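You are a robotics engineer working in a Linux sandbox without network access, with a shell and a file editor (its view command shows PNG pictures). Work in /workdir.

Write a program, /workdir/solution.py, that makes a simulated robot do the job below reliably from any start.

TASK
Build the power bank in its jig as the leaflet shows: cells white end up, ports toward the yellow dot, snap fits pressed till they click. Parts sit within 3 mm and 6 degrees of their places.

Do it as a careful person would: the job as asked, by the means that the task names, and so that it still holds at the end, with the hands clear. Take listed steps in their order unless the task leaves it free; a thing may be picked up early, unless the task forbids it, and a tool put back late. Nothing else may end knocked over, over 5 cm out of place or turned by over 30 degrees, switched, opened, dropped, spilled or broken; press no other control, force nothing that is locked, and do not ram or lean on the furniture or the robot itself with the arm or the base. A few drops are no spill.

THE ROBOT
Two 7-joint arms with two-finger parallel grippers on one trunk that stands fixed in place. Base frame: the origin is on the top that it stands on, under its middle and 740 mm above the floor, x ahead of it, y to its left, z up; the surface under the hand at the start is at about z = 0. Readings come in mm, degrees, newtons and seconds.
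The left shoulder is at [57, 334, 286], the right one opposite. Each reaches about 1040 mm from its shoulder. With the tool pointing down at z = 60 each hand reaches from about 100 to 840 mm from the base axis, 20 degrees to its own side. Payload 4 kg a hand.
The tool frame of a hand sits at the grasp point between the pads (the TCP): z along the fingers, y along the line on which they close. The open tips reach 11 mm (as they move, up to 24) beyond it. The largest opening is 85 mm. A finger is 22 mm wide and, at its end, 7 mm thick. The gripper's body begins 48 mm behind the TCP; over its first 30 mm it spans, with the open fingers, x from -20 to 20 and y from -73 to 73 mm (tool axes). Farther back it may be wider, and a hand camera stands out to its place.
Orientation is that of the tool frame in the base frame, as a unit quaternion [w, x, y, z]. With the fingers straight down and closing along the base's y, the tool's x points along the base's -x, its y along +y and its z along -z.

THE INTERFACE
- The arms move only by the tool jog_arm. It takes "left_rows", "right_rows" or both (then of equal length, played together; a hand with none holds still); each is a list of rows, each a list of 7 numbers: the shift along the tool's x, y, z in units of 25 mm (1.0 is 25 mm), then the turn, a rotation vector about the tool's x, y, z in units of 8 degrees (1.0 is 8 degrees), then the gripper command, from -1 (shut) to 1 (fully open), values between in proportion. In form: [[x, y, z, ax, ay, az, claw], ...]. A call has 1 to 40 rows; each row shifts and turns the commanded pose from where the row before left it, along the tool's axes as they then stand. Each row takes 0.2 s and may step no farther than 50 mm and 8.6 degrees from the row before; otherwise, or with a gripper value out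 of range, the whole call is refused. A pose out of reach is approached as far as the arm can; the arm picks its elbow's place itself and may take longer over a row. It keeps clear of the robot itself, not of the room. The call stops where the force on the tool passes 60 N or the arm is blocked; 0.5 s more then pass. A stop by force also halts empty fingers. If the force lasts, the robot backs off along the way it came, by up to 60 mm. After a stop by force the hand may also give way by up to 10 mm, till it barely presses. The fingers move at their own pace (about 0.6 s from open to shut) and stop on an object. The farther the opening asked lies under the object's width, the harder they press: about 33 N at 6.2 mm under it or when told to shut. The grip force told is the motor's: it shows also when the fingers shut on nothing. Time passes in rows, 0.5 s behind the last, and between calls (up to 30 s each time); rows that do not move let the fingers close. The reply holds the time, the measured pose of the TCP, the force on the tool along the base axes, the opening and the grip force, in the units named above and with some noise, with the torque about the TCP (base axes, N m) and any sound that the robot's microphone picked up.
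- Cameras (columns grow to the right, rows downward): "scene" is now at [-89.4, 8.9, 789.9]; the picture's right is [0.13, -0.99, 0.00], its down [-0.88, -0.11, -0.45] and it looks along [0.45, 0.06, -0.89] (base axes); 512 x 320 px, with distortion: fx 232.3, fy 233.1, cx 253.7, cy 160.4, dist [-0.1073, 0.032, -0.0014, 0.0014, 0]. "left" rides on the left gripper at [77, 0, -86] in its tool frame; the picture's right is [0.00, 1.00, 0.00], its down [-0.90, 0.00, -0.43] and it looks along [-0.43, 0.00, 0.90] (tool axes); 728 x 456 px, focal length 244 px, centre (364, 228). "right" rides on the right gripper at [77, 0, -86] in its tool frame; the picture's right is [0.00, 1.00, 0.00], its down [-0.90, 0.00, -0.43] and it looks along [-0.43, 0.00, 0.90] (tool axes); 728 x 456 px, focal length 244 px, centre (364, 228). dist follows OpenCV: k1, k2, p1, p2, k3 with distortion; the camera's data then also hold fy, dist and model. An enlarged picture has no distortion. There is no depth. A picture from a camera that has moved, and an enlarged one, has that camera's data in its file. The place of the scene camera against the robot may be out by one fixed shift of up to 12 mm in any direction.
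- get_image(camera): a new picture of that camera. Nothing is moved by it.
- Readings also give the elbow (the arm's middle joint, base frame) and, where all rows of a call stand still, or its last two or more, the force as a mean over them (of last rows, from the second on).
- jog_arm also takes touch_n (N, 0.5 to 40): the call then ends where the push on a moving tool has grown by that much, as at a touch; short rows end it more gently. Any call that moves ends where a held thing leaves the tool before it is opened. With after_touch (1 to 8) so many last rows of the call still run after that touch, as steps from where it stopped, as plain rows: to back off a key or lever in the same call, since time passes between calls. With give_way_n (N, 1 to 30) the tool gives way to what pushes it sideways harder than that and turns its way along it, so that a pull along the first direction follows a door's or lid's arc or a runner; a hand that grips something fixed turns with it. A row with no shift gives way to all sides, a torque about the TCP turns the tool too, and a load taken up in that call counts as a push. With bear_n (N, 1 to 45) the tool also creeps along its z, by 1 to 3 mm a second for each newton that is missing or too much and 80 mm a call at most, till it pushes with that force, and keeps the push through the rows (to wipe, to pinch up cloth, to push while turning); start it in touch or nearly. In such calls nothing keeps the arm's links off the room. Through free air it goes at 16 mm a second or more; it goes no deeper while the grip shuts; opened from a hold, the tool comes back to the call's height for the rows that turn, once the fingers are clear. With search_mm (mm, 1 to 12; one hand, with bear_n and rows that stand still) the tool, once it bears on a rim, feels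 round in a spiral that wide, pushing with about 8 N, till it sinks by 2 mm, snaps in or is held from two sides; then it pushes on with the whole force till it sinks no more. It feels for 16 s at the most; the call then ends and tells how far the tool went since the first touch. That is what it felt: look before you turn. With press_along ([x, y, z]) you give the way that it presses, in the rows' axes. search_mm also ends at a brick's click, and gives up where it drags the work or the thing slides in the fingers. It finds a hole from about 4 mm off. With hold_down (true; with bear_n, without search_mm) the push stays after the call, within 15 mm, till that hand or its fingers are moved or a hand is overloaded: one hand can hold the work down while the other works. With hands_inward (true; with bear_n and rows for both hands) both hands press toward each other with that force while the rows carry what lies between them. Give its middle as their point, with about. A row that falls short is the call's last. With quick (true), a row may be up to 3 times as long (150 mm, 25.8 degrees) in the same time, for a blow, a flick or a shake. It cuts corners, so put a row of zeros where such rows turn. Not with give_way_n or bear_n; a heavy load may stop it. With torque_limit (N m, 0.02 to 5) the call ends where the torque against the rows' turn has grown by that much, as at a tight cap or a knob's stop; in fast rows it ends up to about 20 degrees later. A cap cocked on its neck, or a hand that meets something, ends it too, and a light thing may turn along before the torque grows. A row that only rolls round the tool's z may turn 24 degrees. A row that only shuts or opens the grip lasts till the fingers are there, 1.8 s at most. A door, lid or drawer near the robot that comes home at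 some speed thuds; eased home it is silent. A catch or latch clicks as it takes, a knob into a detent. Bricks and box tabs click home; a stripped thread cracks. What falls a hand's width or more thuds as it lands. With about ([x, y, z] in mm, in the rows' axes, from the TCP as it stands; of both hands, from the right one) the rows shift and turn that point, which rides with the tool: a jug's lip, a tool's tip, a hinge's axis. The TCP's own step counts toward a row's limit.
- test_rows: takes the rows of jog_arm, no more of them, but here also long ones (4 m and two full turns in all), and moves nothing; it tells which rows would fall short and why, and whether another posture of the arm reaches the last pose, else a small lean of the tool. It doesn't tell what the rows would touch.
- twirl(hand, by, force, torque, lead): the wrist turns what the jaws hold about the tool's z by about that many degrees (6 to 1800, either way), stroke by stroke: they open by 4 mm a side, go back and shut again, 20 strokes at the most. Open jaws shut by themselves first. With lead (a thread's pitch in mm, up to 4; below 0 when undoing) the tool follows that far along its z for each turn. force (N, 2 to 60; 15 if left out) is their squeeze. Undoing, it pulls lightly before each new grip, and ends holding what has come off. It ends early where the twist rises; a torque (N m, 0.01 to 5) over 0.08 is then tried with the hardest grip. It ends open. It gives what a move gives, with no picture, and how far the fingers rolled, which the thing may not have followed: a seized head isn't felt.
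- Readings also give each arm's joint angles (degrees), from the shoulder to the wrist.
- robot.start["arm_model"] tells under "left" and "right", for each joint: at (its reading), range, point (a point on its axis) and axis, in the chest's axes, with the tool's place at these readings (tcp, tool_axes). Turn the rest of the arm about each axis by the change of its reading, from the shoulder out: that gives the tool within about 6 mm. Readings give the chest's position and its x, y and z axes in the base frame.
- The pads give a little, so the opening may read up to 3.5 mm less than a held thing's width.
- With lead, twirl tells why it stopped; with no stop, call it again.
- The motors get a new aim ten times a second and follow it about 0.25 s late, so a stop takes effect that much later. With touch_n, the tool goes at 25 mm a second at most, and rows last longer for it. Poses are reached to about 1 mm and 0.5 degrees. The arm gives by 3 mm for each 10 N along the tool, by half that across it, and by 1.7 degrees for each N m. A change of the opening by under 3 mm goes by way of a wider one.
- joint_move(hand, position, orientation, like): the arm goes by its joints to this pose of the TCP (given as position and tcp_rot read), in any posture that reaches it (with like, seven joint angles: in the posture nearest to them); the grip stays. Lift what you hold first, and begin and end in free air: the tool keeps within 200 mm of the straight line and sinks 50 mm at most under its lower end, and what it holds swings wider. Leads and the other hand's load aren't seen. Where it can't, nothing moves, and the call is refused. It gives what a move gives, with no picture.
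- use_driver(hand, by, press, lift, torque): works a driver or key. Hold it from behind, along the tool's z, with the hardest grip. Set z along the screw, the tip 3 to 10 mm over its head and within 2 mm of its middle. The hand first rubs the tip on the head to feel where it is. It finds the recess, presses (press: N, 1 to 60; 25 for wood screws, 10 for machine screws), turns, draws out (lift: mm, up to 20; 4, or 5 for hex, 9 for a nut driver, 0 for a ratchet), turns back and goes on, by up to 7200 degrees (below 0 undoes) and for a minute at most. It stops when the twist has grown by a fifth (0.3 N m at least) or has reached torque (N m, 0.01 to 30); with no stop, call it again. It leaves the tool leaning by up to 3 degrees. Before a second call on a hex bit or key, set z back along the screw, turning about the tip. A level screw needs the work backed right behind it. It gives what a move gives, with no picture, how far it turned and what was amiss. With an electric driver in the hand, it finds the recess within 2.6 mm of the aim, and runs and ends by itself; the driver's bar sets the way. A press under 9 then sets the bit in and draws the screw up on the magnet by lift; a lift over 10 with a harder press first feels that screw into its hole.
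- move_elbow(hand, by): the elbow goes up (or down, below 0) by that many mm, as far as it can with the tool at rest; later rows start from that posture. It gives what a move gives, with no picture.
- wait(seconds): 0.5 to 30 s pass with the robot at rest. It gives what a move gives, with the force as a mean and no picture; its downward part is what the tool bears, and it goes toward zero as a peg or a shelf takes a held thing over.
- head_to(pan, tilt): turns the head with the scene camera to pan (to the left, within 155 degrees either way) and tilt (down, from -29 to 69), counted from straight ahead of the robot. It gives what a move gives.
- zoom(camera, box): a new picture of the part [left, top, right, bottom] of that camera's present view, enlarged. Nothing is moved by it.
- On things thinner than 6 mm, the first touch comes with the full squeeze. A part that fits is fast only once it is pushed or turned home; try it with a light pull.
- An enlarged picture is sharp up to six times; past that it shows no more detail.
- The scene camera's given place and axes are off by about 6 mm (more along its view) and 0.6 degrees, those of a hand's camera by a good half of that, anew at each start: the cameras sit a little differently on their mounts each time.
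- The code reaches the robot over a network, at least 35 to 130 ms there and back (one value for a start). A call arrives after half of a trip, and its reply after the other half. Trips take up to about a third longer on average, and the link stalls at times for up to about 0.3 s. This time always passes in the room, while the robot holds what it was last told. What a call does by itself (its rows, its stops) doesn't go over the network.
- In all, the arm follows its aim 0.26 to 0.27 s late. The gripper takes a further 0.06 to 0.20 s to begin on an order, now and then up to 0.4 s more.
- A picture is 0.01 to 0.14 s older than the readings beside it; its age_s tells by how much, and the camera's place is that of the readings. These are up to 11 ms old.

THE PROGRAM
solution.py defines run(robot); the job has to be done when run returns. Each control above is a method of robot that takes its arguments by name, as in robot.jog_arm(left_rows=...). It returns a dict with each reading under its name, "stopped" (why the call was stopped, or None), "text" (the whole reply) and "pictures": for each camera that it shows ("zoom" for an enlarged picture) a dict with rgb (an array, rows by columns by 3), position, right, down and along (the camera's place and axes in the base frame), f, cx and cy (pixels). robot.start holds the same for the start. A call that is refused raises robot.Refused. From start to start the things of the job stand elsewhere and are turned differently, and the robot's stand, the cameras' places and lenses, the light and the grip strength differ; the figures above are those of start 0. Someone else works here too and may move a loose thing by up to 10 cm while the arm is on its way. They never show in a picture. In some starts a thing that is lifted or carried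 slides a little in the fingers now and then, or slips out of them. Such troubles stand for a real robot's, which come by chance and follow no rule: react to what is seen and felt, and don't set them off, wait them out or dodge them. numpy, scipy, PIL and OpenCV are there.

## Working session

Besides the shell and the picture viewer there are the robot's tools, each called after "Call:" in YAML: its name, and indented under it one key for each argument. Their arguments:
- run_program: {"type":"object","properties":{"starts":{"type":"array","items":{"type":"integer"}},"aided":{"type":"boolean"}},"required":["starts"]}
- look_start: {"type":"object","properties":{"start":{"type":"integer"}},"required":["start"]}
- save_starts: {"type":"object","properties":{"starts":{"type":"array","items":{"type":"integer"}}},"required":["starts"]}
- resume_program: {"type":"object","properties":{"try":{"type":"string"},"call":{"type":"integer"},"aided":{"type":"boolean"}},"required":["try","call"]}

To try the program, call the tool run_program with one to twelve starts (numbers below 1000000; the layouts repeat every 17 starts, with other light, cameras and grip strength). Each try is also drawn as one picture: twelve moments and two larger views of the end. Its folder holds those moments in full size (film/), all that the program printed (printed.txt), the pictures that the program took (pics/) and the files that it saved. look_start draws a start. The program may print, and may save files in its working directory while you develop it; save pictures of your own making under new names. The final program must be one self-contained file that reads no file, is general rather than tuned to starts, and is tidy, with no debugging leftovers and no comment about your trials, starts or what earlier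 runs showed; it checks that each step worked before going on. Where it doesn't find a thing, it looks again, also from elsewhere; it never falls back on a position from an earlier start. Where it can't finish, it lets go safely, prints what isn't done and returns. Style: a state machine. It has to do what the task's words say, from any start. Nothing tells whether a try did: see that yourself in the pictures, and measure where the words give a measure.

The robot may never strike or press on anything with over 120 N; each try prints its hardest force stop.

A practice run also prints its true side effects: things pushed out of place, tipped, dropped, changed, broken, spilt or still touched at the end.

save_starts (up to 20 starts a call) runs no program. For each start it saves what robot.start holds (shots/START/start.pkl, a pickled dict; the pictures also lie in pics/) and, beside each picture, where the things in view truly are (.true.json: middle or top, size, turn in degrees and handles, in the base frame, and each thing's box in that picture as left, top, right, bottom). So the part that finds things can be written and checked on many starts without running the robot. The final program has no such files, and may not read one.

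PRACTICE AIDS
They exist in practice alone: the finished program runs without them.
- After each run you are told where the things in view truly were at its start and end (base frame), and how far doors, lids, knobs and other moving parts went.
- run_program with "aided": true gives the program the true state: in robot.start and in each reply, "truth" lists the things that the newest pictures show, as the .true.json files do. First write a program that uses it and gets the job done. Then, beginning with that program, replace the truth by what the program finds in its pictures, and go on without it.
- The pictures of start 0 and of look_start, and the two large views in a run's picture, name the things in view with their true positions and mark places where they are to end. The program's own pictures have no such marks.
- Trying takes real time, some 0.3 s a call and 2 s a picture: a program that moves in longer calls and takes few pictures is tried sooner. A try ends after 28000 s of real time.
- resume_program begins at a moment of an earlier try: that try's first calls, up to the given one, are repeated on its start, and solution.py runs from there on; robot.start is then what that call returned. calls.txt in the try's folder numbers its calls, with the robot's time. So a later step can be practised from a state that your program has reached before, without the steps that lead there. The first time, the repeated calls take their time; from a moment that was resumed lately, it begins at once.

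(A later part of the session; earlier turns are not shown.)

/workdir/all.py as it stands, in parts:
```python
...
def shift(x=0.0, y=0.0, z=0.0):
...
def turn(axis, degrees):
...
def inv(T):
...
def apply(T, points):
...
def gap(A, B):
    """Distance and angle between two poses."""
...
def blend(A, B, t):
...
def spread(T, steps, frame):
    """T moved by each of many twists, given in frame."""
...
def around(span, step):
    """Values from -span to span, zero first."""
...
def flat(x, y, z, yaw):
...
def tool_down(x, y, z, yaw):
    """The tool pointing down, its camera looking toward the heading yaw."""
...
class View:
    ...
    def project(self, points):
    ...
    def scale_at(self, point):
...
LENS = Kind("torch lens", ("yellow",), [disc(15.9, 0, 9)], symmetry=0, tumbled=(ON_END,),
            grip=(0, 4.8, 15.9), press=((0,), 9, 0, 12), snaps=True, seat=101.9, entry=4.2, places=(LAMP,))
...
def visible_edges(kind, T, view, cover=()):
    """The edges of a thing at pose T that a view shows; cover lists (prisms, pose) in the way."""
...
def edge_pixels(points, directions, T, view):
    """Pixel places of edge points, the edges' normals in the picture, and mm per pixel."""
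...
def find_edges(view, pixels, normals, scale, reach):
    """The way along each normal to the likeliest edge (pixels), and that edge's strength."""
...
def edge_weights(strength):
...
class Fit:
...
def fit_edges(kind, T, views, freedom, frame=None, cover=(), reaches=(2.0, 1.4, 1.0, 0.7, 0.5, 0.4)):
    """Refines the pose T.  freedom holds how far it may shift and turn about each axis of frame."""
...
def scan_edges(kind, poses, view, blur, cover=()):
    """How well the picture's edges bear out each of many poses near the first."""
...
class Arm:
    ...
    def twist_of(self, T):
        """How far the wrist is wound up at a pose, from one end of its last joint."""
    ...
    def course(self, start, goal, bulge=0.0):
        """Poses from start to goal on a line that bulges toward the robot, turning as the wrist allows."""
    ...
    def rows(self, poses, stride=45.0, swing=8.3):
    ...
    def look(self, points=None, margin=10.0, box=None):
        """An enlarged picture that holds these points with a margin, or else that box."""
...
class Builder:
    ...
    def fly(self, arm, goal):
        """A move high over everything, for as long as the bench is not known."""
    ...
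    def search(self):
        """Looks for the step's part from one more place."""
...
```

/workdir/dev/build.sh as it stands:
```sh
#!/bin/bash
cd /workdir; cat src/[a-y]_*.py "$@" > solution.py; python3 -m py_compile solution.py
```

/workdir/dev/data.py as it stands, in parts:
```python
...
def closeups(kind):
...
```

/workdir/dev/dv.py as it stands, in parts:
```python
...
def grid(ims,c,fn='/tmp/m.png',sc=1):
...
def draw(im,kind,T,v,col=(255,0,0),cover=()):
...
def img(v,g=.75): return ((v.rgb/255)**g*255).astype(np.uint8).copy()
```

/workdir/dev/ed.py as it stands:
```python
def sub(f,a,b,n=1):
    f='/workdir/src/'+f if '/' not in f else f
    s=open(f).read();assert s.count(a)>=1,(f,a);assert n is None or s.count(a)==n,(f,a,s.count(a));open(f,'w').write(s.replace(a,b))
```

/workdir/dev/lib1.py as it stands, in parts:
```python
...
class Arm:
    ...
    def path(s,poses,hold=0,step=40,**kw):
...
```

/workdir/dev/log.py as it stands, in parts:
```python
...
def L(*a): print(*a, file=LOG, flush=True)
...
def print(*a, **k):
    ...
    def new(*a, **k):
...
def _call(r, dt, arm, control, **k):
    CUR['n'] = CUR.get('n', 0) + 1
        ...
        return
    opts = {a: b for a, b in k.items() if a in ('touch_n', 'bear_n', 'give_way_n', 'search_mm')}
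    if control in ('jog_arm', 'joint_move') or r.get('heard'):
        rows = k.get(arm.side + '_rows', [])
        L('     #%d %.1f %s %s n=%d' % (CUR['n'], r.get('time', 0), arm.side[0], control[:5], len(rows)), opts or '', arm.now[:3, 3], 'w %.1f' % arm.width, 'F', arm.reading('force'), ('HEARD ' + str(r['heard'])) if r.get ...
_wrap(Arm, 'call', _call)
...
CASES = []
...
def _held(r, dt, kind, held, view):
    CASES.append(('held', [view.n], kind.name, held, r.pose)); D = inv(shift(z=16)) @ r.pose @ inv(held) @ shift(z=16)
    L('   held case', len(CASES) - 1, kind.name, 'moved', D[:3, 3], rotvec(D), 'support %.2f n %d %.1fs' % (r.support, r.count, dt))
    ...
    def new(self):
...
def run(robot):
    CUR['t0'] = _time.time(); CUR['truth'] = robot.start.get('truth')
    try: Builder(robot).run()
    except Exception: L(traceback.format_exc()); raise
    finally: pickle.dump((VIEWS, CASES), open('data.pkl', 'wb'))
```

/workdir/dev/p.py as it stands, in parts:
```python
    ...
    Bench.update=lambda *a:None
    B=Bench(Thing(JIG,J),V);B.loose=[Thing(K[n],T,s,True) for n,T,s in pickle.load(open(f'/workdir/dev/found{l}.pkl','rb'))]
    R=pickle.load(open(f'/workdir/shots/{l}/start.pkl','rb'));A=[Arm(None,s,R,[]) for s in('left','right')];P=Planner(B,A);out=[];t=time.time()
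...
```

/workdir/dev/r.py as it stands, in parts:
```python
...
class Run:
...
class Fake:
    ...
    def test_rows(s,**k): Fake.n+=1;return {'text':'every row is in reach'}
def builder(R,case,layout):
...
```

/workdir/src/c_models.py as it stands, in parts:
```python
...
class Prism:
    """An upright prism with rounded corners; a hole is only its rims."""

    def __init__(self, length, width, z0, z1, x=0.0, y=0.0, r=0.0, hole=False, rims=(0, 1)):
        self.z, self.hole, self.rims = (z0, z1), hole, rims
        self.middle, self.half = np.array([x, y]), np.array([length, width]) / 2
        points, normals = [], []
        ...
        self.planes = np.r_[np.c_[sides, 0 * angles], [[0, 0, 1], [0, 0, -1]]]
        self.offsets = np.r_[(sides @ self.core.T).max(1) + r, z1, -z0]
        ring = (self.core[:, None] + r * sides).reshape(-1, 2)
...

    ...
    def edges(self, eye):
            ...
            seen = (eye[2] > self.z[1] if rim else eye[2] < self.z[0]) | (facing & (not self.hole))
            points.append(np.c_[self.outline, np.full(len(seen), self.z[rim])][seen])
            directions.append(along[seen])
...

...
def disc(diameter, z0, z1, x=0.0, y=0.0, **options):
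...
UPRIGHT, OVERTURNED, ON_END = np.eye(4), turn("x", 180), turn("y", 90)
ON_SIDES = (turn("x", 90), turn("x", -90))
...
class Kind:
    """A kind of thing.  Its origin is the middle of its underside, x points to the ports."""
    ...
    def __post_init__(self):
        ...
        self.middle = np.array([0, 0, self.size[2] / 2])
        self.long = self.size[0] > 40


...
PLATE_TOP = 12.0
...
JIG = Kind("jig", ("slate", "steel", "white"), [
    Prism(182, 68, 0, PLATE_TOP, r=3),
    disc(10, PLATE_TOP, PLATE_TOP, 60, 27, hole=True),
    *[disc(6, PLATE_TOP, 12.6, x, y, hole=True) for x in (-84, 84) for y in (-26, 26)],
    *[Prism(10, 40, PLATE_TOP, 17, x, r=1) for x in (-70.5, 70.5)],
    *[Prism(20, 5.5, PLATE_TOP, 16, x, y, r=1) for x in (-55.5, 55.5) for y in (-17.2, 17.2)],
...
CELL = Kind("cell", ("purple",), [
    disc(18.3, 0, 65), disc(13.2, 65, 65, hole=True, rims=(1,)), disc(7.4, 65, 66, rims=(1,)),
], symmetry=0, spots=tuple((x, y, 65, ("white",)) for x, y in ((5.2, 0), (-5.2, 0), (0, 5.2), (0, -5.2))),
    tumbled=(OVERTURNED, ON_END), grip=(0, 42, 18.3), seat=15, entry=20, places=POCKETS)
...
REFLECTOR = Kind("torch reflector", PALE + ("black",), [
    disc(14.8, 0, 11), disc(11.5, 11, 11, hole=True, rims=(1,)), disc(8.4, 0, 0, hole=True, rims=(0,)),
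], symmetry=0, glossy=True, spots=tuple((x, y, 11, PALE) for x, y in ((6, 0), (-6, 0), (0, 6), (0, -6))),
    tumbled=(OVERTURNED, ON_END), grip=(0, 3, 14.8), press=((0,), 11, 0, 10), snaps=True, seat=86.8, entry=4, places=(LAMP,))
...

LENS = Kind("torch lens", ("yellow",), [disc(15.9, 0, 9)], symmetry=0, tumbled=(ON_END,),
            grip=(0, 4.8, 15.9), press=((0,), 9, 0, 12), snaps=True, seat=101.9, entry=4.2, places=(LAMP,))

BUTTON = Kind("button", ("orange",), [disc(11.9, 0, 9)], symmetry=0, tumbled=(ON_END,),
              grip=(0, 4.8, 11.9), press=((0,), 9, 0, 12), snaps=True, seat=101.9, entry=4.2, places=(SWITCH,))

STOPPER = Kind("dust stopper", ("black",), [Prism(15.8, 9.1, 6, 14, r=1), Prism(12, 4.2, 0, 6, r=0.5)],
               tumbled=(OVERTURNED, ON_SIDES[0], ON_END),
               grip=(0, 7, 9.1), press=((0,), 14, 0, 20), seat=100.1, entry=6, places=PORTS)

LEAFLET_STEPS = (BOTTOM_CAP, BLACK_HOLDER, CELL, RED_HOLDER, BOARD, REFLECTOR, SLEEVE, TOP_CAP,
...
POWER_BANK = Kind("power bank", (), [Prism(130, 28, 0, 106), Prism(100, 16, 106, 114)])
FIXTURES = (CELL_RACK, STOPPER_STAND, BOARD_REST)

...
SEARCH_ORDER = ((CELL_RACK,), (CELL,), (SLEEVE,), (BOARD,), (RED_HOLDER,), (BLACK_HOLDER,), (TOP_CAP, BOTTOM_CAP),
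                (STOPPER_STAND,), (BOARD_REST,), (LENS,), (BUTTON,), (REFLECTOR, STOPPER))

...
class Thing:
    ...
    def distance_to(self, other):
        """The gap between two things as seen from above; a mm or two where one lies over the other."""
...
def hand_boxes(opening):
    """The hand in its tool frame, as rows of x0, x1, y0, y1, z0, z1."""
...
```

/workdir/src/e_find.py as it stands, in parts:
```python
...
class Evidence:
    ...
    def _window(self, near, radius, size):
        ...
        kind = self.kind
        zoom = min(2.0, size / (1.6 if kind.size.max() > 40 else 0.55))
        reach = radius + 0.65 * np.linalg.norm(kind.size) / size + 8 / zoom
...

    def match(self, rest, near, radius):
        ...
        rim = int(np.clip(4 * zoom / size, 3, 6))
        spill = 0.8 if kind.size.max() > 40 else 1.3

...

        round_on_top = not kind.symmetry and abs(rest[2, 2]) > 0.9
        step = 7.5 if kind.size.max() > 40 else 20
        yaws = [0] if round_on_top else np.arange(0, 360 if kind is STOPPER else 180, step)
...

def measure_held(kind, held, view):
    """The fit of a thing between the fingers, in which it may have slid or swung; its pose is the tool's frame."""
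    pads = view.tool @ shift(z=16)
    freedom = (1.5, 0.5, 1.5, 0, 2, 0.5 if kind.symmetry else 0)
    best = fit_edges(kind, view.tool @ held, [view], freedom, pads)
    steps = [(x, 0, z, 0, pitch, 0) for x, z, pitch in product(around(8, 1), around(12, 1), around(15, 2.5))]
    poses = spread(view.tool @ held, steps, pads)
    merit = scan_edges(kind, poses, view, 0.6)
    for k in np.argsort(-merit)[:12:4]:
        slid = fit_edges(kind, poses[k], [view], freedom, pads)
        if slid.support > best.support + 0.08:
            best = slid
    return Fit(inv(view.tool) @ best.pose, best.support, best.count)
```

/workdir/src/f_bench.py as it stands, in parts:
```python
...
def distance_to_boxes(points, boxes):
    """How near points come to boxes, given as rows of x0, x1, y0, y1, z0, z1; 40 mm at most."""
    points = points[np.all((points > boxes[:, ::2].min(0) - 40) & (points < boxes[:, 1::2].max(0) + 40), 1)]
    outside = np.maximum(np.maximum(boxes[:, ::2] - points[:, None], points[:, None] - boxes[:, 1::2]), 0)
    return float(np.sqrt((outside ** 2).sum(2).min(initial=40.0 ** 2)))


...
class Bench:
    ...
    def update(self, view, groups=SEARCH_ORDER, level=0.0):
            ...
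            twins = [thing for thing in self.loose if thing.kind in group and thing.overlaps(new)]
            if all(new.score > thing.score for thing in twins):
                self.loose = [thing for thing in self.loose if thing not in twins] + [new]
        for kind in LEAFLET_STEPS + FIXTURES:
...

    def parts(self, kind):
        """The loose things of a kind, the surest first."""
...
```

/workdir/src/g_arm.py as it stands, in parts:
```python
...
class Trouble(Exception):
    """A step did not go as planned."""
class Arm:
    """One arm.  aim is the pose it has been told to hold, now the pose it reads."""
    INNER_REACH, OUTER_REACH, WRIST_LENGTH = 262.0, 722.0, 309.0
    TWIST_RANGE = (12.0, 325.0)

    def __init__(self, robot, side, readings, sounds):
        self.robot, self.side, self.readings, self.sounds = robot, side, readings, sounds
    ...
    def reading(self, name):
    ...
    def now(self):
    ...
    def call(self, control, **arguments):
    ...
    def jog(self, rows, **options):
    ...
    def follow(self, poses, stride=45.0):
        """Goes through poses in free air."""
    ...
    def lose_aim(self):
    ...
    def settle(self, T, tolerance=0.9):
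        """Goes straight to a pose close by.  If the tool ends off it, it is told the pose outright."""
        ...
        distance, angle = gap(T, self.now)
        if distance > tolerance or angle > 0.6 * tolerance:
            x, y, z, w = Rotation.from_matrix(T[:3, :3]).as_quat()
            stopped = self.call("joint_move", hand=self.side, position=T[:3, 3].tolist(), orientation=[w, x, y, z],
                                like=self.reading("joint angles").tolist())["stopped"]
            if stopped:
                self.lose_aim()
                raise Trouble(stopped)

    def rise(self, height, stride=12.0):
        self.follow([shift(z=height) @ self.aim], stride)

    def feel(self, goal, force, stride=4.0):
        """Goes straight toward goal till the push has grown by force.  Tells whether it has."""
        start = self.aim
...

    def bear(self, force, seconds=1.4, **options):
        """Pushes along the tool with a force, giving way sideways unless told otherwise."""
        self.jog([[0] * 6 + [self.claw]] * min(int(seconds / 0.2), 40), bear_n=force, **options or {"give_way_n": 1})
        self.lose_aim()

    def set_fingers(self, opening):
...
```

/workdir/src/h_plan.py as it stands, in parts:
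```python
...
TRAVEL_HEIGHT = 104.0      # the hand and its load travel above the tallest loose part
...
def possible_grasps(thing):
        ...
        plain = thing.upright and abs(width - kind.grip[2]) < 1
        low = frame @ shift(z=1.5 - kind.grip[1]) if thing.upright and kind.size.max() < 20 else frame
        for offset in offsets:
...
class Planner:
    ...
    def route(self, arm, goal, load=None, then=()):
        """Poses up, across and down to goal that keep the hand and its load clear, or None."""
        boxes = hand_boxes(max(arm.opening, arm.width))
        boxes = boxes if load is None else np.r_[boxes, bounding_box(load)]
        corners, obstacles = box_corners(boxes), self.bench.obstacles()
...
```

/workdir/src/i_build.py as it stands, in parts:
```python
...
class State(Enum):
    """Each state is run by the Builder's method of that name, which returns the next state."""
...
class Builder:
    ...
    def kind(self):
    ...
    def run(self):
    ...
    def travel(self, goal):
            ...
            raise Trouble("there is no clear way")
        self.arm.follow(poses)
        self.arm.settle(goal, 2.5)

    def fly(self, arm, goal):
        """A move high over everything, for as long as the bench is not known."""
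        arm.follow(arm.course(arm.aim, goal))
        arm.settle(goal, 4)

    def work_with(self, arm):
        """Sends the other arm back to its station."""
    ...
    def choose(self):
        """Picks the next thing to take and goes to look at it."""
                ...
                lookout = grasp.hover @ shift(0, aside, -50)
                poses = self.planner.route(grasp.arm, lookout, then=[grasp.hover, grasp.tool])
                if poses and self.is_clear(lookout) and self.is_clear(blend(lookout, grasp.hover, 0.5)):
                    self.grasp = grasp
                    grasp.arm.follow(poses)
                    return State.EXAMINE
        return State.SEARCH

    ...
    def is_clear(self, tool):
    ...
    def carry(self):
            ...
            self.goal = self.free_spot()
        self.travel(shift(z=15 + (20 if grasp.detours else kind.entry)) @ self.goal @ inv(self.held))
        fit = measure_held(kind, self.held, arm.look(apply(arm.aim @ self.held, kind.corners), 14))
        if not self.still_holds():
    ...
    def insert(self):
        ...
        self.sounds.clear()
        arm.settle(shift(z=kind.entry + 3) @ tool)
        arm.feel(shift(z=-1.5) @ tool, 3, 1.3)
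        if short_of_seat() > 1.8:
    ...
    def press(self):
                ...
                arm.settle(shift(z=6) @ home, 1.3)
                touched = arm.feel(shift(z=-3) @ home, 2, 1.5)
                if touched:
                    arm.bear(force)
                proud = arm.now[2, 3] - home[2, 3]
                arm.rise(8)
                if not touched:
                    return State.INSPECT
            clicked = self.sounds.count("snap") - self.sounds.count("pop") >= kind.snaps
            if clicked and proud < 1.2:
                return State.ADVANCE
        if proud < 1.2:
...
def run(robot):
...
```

```bash
cd /workdir; python3 - <<'E'
import sys;sys.path.insert(0,'/workdir/dev')
from ed import sub
# distances
sub('f_bench.py','''; 40 mm at most."""
    points = points[np.all((points > boxes[:, ::2].min(0) - 40) & (points < boxes[:, 1::2].max(0) + 40), 1)]
    outside = np.maximum(np.maximum(boxes[:, ::2] - points[:, None], points[:, None] - boxes[:, 1::2]), 0)
    return float(np.sqrt((outside ** 2).sum(2).min(initial=40.0 ** 2)))
''','''; 18 mm at most."""
    low, high, points = boxes[:, ::2].T, boxes[:, 1::2].T, points.T
    for axis in (2, 0, 1):
        points = points[:, (points[axis] > low[axis].min() - 18) & (points[axis] < high[axis].max() + 18)]
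    squares = sum(np.maximum(abs(p - (a + b)[:, None] / 2) - (b - a)[:, None] / 2, 0) ** 2
                  for p, a, b in zip(points, low, high))
    return float(np.sqrt(squares.min(initial=18.0 ** 2)))
''')
# ghosts
sub('f_bench.py','''            if all(new.score > thing.score for thing in twins):
''','''            shadow = new.kind in DULL_PARTS and level < PLATE_TOP and new.distance_to(self.jig) < 3 and self._over_jig(new)
            if not shadow and all(new.score > thing.score for thing in twins):
''')
sub('f_bench.py',''' and new.distance_to(self.jig) < 3 and self._over_jig(new)''',''' and self._over_jig(new)''')
sub('f_bench.py','''    def parts(self, kind):''','''    def _over_jig(self, thing):
        return np.all(abs(apply(inv(self.plate), thing.middle)[:2]) < JIG.size[:2] / 2 + 2)

    def parts(self, kind):''')
sub('c_models.py','''FIXTURES = (''','''DULL_PARTS = (REFLECTOR, STOPPER)      # a patch of shadow may be taken for one of these
FIXTURES = (''')
sub('c_models.py','(BUTTON,), (REFLECTOR, STOPPER))','(BUTTON,), DULL_PARTS)')
sub('c_models.py','''        self.long = self.size[0] > 40
''','''        self.long, self.small = self.size[0] > 40, self.size.max() < 40
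''')
sub('e_find.py','(1.6 if kind.size.max() > 40 else 0.55)','(0.55 if kind.small else 1.6)')
sub('e_find.py','0.8 if kind.size.max() > 40 else 1.3','1.3 if kind.small else 0.8')
sub('e_find.py','7.5 if kind.size.max() > 40 else 20','20 if kind.small else 7.5')
sub('h_plan.py','kind.size.max() < 20','kind.small')
# in-hand
s=open('/workdir/src/e_find.py').read();i=s.index('def measure_held')
s=s[:i]+'''def measure_held(kind, held, view):
    """The fit of a thing between the fingers, in which it may have slid or swung; its pose is the tool's frame.

    A small thing shows too little of its distance to tell a slide from a shift across, so it is given one or the other.
    """
    pads, start = view.tool @ shift(z=16), view.tool @ held
    big, spin = not kind.small, 0.5 if kind.symmetry else 0
    best = fit_edges(kind, start, [view], (1.5, 0.5, 1.5 * big, 0, 2 * big, spin), pads)
    lead = 0.08 - 0.06 * kind.small * max(gap(start, best.pose)[0] - 1.2, 0)
    steps = [(x, 0, z, 0, pitch, 0) for x, z, pitch in product(around(8 * big, 1), around(14, 1), around(15, 2.5))]
    poses = spread(start, steps, pads)
    for k in np.argsort(-scan_edges(kind, poses, view, 0.6))[:12:4]:
        slid = fit_edges(kind, poses[k], [view], (1.5 * big, 0.5, 1.5, 0, 2, spin), pads)
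        if slid.support > best.support + lead:
            best, lead = slid, 0
    return Fit(inv(view.tool) @ best.pose, best.support, best.count)


'''
open('/workdir/src/e_find.py','w').write(s)
# arm
sub('g_arm.py','''        if distance > tolerance or angle > 0.6 * tolerance:
            x, y, z, w = Rotation.from_matrix(T[:3, :3]).as_quat()
            stopped = self.call("joint_move", hand=self.side, position=T[:3, 3].tolist(), orientation=[w, x, y, z],
                                like=self.reading("joint angles").tolist())["stopped"]
            if stopped:
                self.lose_aim()
                raise Trouble(stopped)
''','''        if distance > tolerance or angle > 0.6 * tolerance:
            self.aim_at(T)

    def aim_at(self, T):
        """Tells the arm a pose close by outright, where rows tell only steps from the pose told before."""
        x, y, z, w = Rotation.from_matrix(T[:3, :3]).as_quat()
        stopped = self.call("joint_move", hand=self.side, position=T[:3, 3].tolist(), orientation=[w, x, y, z],
                            like=self.reading("joint angles").tolist())["stopped"]
        if stopped:
            self.lose_aim()
            raise Trouble(stopped)
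        self.aim = T
''')
sub('g_arm.py','''    def bear(self, force, seconds=1.4, **options):
        """Pushes along the tool with a force, giving way sideways unless told otherwise."""
        self.jog([[0] * 6 + [self.claw]] * min(int(seconds / 0.2), 40), bear_n=force, **options or {"give_way_n": 1})
        self.lose_aim()
''','''    def bear(self, force, seconds=1.4, lift=0.0, **options):
        """Pushes along the tool, giving way sideways unless told otherwise, and eases off.  Tells the height reached."""
        self.jog([[0] * 6 + [self.claw]] * min(int(seconds / 0.2), 40), bear_n=force, **options or {"give_way_n": 1})
        reached = self.now
        self.aim_at(shift(z=lift) @ reached)
        return reached[2, 3]
''')
sub('g_arm.py','''    def rise(self, height''','''    def raise_elbow(self):
        """Brings the elbow back over the line from shoulder to wrist if it has swung out, toward the room."""
        out = apply(self.now, [0, 0, -self.WRIST_LENGTH]) - self.shoulder
        aside = np.cross(out, self.reading("elbow") - self.shoulder)[2] / np.linalg.norm(out[:2])
        if not -self.ELBOW_INWARD < aside * self.sign < self.ELBOW_OUTWARD:
            self.call("move_elbow", hand=self.side, by=300)

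    def rise(self, height''')
sub('g_arm.py','''    TWIST_RANGE = (12.0, 325.0)
''','''    TWIST_RANGE = (12.0, 325.0)
    ELBOW_INWARD, ELBOW_OUTWARD = 160.0, 110.0
''')
sub('h_plan.py','''        boxes = hand_boxes(max(arm.opening, arm.width))
''','''        boxes = hand_boxes(max(arm.opening, arm.width))
''')
sub('i_build.py','''                if touched:
                    arm.bear(force)
                proud = arm.now[2, 3] - home[2, 3]
                arm.rise(8)
                if not touched:
                    return State.INSPECT
''','''                if not touched:
                    arm.rise(12)
                    return State.INSPECT
                proud = arm.bear(force, lift=7) - home[2, 3]
''')
sub('i_build.py','''                touched = arm.feel(shift(z=-3) @ home, 2, 1.5)
                if not touched:
''','''                if not arm.feel(shift(z=-3) @ home, 2, 1.5):
''')
sub('i_build.py','''        self.travel(shift(z=15 + (20 if grasp.detours else kind.entry)) @ self.goal @ inv(self.held))
''','''        over = shift(z=15 + (20 if grasp.detours else kind.entry))
        if kind is CELL and not grasp.detours:
            over = shift(-42, 0, TRAVEL_HEIGHT - self.goal[2, 3])      # where the other cells do not hide it
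        self.travel(over @ self.goal @ inv(self.held))
''')
sub('i_build.py','''        arm.settle(shift(z=kind.entry + 3) @ tool)
''','''        entry = shift(z=kind.entry + 3) @ tool
        arm.follow([shift(z=max(arm.aim[2, 3] - entry[2, 3], 0)) @ entry, entry], 25)
        arm.settle(entry)
''')
sub('i_build.py','''        self.arm.follow(poses)
        self.arm.settle(goal, 2.5)
''','''        self.arm.follow(poses)
        self.arm.settle(goal, 2.5)
        self.arm.raise_elbow()
''')
sub('i_build.py','''        arm.settle(goal, 4)
''','''        arm.settle(goal, 4)
        arm.raise_elbow()
''')
sub('i_build.py','''                    grasp.arm.follow(poses)
''','''                    grasp.arm.follow(poses)
                    grasp.arm.raise_elbow()
''')
sub('i_build.py','''                arm.follow(poses)
                view =''','''                arm.follow(poses)
                arm.raise_elbow()
                view =''')
sub('i_build.py','''                poses = self.planner.route(grasp.arm, lookout, then=[grasp.hover, grasp.tool])
                if poses and self.is_clear(lookout) and self.is_clear(blend(lookout, grasp.hover, 0.5)):
''','''                poses = (self.is_clear(lookout) and self.is_clear(blend(lookout, grasp.hover, 0.5))
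                         and self.planner.route(grasp.arm, lookout, then=[grasp.hover, grasp.tool]))
                if poses:
''')
# log
sub('/workdir/dev/log.py',"('jog_arm', 'joint_move') or","('jog_arm', 'joint_move', 'move_elbow') or")
sub('/workdir/dev/log.py',"""(r['stopped'] or '')[:200])""","""(r['stopped'] or '')[:200], ('E', arm.reading('elbow').round().tolist(), arm.reading('joint angles').round().tolist()) if len(rows) > 6 and not opts or control == 'move_elbow' else '')
    if r.get('time', 0) > 1500: raise SystemError('dev time cap')""")
sub('/workdir/dev/log.py',"""    CASES.append(('held',""","""    tr = [t for t in CUR.get('truth') or [] if kind.name.split()[-1] in t['name'] and np.linalg.norm(t['centre'] - apply(view.tool @ r.pose, kind.middle)) < 19]
    for t in tr: L('   truly off', apply(inv(view.tool), t['centre']) - apply(r.pose, kind.middle), 'from grip', apply(inv(view.tool), t['centre']) - apply(held, kind.middle), 'tilt', t.get('tilt'))
    CASES.append(('held',""")
sub('/workdir/dev/log.py',"""    try: Builder(robot).run()
    except Exception: L(traceback.format_exc()); raise""","""    try: (experiment if 'experiment' in globals() and abs(robot.start['left_position'][0] - 471.1) < .06 and list(robot.start['left_force']) == [-0.1, -0.3, -0.3] else lambda r: Builder(r).run())(robot)
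    except SystemError: print('dev time cap')
    except Exception: L(traceback.format_exc()); raise""")
E
cat > dev/a.py <<'E'
from r import *
R=Run('018_start43')
_,(n,),name,held,new=R.C[59];v=R.view(n);ims=[]
for d,c in ((15.9,0.01),(15.1,.6),(14.7,.8),(14.3,1.),(13.9,1.)):
    k=Kind('l',('yellow',),[disc(15.9,0,9-c),disc(d,9-c,9,rims=(1,))],symmetry=0)
    f=fit_edges(k,v.tool@held,[v],(1.5,.5,0,0,0,0),v.tool@shift(z=16));f2=fit_edges(k,f.pose,[v],(3,.5,3,0,2,0),v.tool@shift(z=16))
    print(d,c,f.support,apply(f.pose,k.middle),f2.support,apply(f2.pose,k.middle));ims.append(draw(img(v,.6),k,f.pose,v)[110:330,250:480])
grid(ims,5,sc=1.3)
import time
b=builder(R,54,9);a=b.arms[1];b.arm=a;a.aim=tool_down(204,145,144,-113);Arm.follow=Arm.raise_elbow=lambda *a:None
t=time.time();b.choose();print(time.time()-t)
E
timeout 200 python3 dev/a.py | cut -c1-200; cat dev/dims.py | head -40; ls dev/*.pkl | grep close
```

```text
15.9 0.01 0.9260789155960083 [380.26 190.67 137.5 ] 0.9353129267692566 [380.18 190.15 136.78]
15.1 0.6 0.8807189464569092 [380.23 190.26 137.5 ] 0.8472222089767456 [380.18 189.78 136.91]
14.7 0.8 0.931506872177124 [380.31 190.04 137.5 ] 0.9452054500579834 [380.25 189.64 136.97]
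14.3 1.0 0.9868420958518982 [380.28 189.91 137.5 ] 0.9963485598564148 [380.19 189.65 137.18]
13.9 1.0 0.917938232421875 [380.44 189.85 137.5 ] 0.9660540223121643 [380.41 189.7  137.31]
3.9405171871185303
from data import *
def resid(k,items,reach=.8):
    rows={}
    for v,T in items:
        eye=apply(inv(T),v.eye)
        for i,p in enumerate(k.prisms):
            kk=Kind('x',k.size,(),k.prisms);kk.prisms=[p]
            P,Dn=visible_edges(kk,T,v)
            if len(P)<3: continue
            px,n,sc=edge_pixels(P,Dn,T,v);off,st=find_edges(v,px,n,sc,reach)
            out=np.c_[Dn[:,1],-Dn[:,0],0*Dn[:,0]]
            vert=abs(Dn[:,2])>.5
            o2=np.c_[P[:,:2]-p.middle,0*P[:,0]];o2/=np.linalg.norm(o2,axis=1,keepdims=True);out[vert]=o2[vert]
            g=((v.project(apply(T,P+.1*out))-px)*n).sum(1)/.1
            m=off/g
            away=(out[:,:2]*(P[:,:2]-eye[:2])).sum(1)>0
            for j in range(len(P)):
                if st[j]<.15: continue
                z='side' if vert[j] else P[j,2]
                d='+x' if out[j,0]>.8 else '-x' if out[j,0]<-.8 else 'y' if abs(out[j,1])>.8 else None
                if p.middle[0]==0 and d in('+x','-x'): d='x far' if away[j] else 'x near'
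                if d: rows.setdefault((i,str(z),d),[]).append((m[j],st[j]))
    for key in sorted(rows):
        a=np.array(rows[key]);p=k.prisms[key[0]]
        if len(a)>15: print('  ',key,p.half*2,p.middle,'n',len(a),'out %.2f iqr %.2f str %.2f'%(np.median(a[:,0]),np.subtract(*np.percentile(a[:,0],[75,25])),np.median(a[:,1])))
if __name__=='__main__':
  for k in LEAFLET_STEPS:
    if len(sys.argv)>1 and not any(a in k.name for a in sys.argv[1:]): continue
    it=[];E=[]
    for l,t,v,T in closeups(k)[:30]:
        if t['tilt']: continue
        f=fit_edges(k,T,[v],(3,3,0,0,0,3 if k.symmetry else 0));it.append((v,f.pose));E.append([*(inv(T)@f.pose)[:2,3],rotvec(inv(T)@f.pose)[2],f.support])
    E=np.array(E);print(k.name,len(E),'mean',E.mean(0),'sd',E.std(0),'max',abs(E).max(0),'minsup',E[:,3].min())
    resid(k,it)
dev/close_black_cell_holder.pkl
dev/close_bottom_cap.pkl
dev/close_button.pkl
dev/close_cell.pkl
dev/close_charge_board.pkl
dev/close_dust_stopper.pkl
dev/close_red_cell_holder.pkl
dev/close_sleeve.pkl
dev/close_top_cap.pkl
dev/close_torch_lens.pkl
dev/close_torch_reflector.pkl
```

View /tmp/m.png

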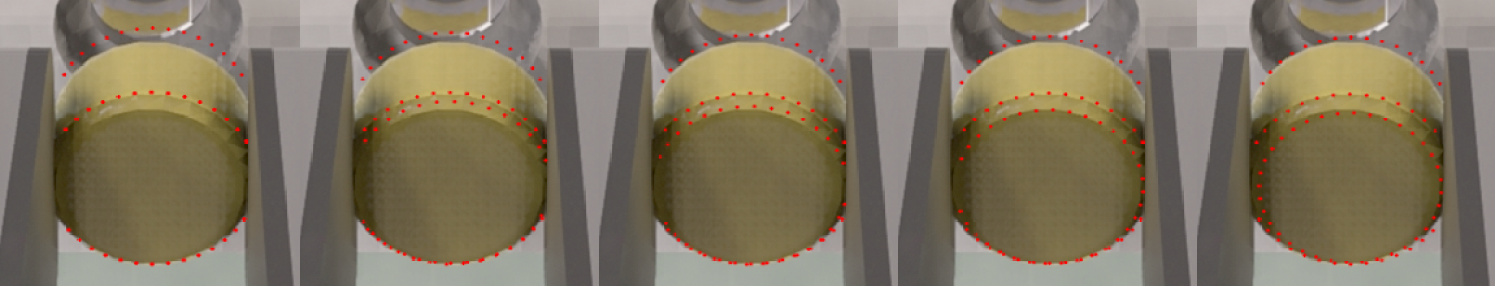

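```bash
cd /workdir; cat > dev/a.py <<'E'
from data import *
ims=[]
for k in (BUTTON,LENS,STOPPER,REFLECTOR):
    for l,t,v,T in closeups(k)[:3]:
        f=fit_edges(k,T,[v],(3,3,0,0,0,3 if k.symmetry else 0));u,w=v.project(apply(f.pose,k.middle)).astype(int);h=int(15/v.scale_at(apply(T,k.middle)))
        a=cv2.copyMakeBorder(img(v,.6),h,h,h,h,0)[w:w+2*h,u:u+2*h];a=cv2.resize(a,(300,300),interpolation=cv2.INTER_CUBIC)
        P,_=visible_edges(k,f.pose,v)
        for p in (v.project(apply(f.pose,P))-(u-h,w-h))*150/h: cv2.circle(a,(int(p[0]),int(p[1])),1,(255,0,0),-1)
        ims.append(a)
grid(ims,6,sc=.8)
E
timeout 200 python3 dev/a.py | cut -c1-200
```

```text
(no output)
```

View /tmp/m.png

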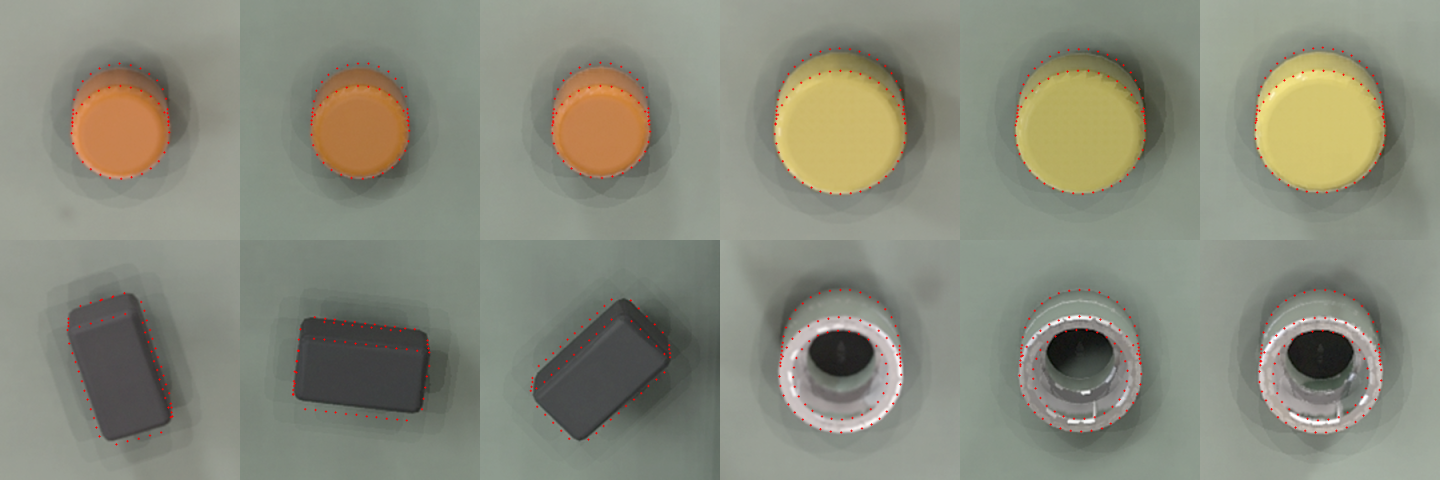

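```bash
cd /workdir; python3 - <<'E'
import sys;sys.path.insert(0,'/workdir/dev')
from ed import sub
sub('c_models.py','''r=0.0, hole=False, rims=(0, 1)):
        self.z, self.hole, self.rims = (z0, z1), hole, rims
''','''r=0.0, hole=False, rims=(0, 1), bevel=0.0):
        self.z, self.hole, self.rims = (z0, z1), hole, rims
        self.rim_heights = (z0 + bevel, z1 - bevel)
''')
sub('c_models.py','np.full(len(seen), self.z[rim])','np.full(len(seen), self.rim_heights[rim])')
sub('c_models.py','np.r_[(sides @ self.core.T).max(1) + r, z1, -z0]','np.r_[(sides @ self.core.T).max(1) + r, z1 - bevel, -z0 - bevel]')
E
cat > dev/a.py <<'E'
from data import *
def mk(k,b):
    if k is LENS: p=[disc(15.9,0,9,bevel=b)]
    if k is BUTTON: p=[disc(11.9,0,9,bevel=b)]
    if k is STOPPER: p=[Prism(15.8, 9.1, 6, 14, r=1,bevel=b), Prism(12, 4.2, 0, 6, r=0.5)]
    if k is CELL: p=[disc(18.3, 0, 65,bevel=b), disc(13.2, 65, 65, hole=True, rims=(1,)), disc(7.4, 65, 66, rims=(1,))]
    return replace(k,prisms=p)
for k in (BUTTON,LENS,STOPPER,CELL):
    C=[c for c in closeups(k)[:24] if not c[1]['tilt']]
    for b in (0,.4,.8,1.2,1.6):
        kk=mk(k,b);E=[]
        for l,t,v,T in C:
            f=fit_edges(kk,T,[v],(3,3,0,0,0,3 if k.symmetry else 0));P,D=visible_edges(kk,f.pose,v);px,n,sc=edge_pixels(P,D,f.pose,v);o,st=find_edges(v,px,n,sc,.8)
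            E.append([f.support,np.average(abs(o*sc),weights=edge_weights(st)),*(v.tool[:3,:3].T@(f.pose-T)[:3,3])[:2]])
        print(k.name,b,np.mean(E,0).round(3).tolist())
E
timeout 200 python3 dev/a.py | cut -c1-200
```

```text
button 0 [0.953, 0.155, 0.562, 0.073]
button 0.4 [0.992, 0.111, 0.377, 0.071]
button 0.8 [0.999, 0.078, 0.245, 0.064]
button 1.2 [1.0, 0.081, 0.243, 0.065]
button 1.6 [1.0, 0.114, 0.186, 0.066]
torch lens 0 [0.963, 0.136, 0.347, 0.044]
torch lens 0.4 [0.995, 0.098, 0.162, 0.039]
torch lens 0.8 [0.996, 0.069, 0.068, 0.036]
torch lens 1.2 [0.995, 0.113, -0.019, 0.038]
torch lens 1.6 [0.944, 0.168, -0.214, 0.029]
dust stopper 0 [0.846, 0.261, 0.114, 0.04]
dust stopper 0.4 [0.902, 0.202, 0.185, 0.062]
dust stopper 0.8 [0.952, 0.165, 0.195, 0.048]
dust stopper 1.2 [0.941, 0.159, 0.207, 0.02]
dust stopper 1.6 [0.881, 0.174, 0.123, 0.027]
cell 0 [0.915, 0.181, 0.718, -0.109]
cell 0.4 [0.95, 0.167, 0.609, -0.105]
cell 0.8 [0.963, 0.152, 0.515, -0.099]
cell 1.2 [0.964, 0.142, 0.449, -0.095]
cell 1.6 [0.968, 0.137, 0.389, -0.095]
```

```bash
cd /workdir; python3 - <<'E'
import sys;sys.path.insert(0,'/workdir/dev')
from ed import sub
sub('c_models.py','disc(15.9, 0, 9)','disc(15.9, 0, 9, bevel=0.9)')
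sub('c_models.py','disc(11.9, 0, 9)','disc(11.9, 0, 9, bevel=0.9)')
sub('c_models.py','[Prism(15.8, 9.1, 6, 14, r=1), Prism(12, 4.2, 0, 6, r=0.5)],','[\n    Prism(15.8, 9.1, 6, 14, r=1, bevel=0.9), Prism(12, 4.2, 0, 6, r=0.5),\n],')
sub('c_models.py','''],
               tumbled=(OVERTURNED, ON_SIDES[0], ON_END),
               grip=(0, 7, 9.1)''','''], tumbled=(OVERTURNED, ON_SIDES[0], ON_END),
    grip=(0, 7, 9.1)''')
sub('c_models.py','disc(18.3, 0, 65),','disc(18.3, 0, 65, bevel=1.2),')
E
cat > dev/exp1.py <<'E'

def experiment(robot):
    b = Builder(robot); l, r = b.arms
    b.fly(l, tool_down(340, 500, 364, 90))
    def sweep(a, tag, p0, p1, yaw, lean, n=30):
        mk = lambda p: flat(*p, 1, yaw) @ turn('y', 180 + lean) @ shift(11 * np.sign(lean), 0, -24)
        P = [np.array(p0) + (np.array(p1) - p0) * t for t in np.linspace(0, 1, n)]
        first = a.course(a.aim, shift(z=100) @ mk(P[0])); first = first[:-1][::len(first) // 5 + 1] + first[-1:]
        pre = a.rows(first, 400, 60); rows = a.rows(first + [mk(p) for p in P], 400, 60); t = _time.time()
        try: txt = robot.test_rows(**{a.side + '_rows': rows[:40]})['text']
        except robot.Refused as e: txt = str(e)
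        m = re.search(r'row (\d+):', txt); k = int(m.group(1)) - 1 - len(pre) if m else None
        L(tag, a.side, 'yaw', yaw, 'lean', lean, 'twist %.0f' % a.twist_of(mk(P[-1])), 'first bad', None if k is None else ('pre' if k < 0 else P[k].round()), txt[txt.find('(row'):][:75] if m else '', '%.1fs' % (_time.time() - t))
    b.fly(r, tool_down(250, -60, 200, -90))
    for yaw, lean in ((-90, 0), (0, 0), (-45, 0), (-135, 0), (180, 0), (180, 15), (180, 30), (180, 45), (180, -15), (180, -30), (180, -45), (0, 15), (0, -15), (0, 30), (0, -30), (0, 45), (-45, 30), (-45, -30), (-135, 30), (-135, -30)):
        sweep(r, 'post', (150, 0), (5, 0), yaw, lean)
    for y in (-60, -120):
        for yaw in (-90, 0, 180): sweep(r, 'post y%d' % y, (150, y), (-24, y), yaw, 0)
    for yaw in (-90, 0, 180, -45): sweep(r, 'left pillar', (260, 334), (115, 334), yaw, 0)
    for yaw in (-90, 0, 180, -45): sweep(r, 'left pillar side', (57, 120), (57, 265), yaw, 0)
    for yaw in (-90, 180): sweep(r, 'own pillar', (400, -334), (110, -334), yaw, 0)
    b.fly(r, tool_down(200, -30, 160, -90)); r.look(box=[0, 0, 728, 456]); b.fly(r, tool_down(200, -30, 160, -180)); r.look(box=[0, 0, 728, 456]); b.fly(r, tool_down(200, -30, 300, -20)); r.look(box=[0, 0, 728, 456])
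    for p, yaw in (((400, -100), -90), ((400, -100), -200), ((400, -100), -10), ((300, 200), -90), ((300, 200), -170), ((350, -400), -90), ((350, -400), -250), ((500, -300), -50)):
        r.follow(r.course(r.aim, tool_down(*p, 250, yaw))); r.call('move_elbow', hand='right', by=300)
E
dev/build.sh dev/log.py dev/exp1.py
```

```text
(no output)
```

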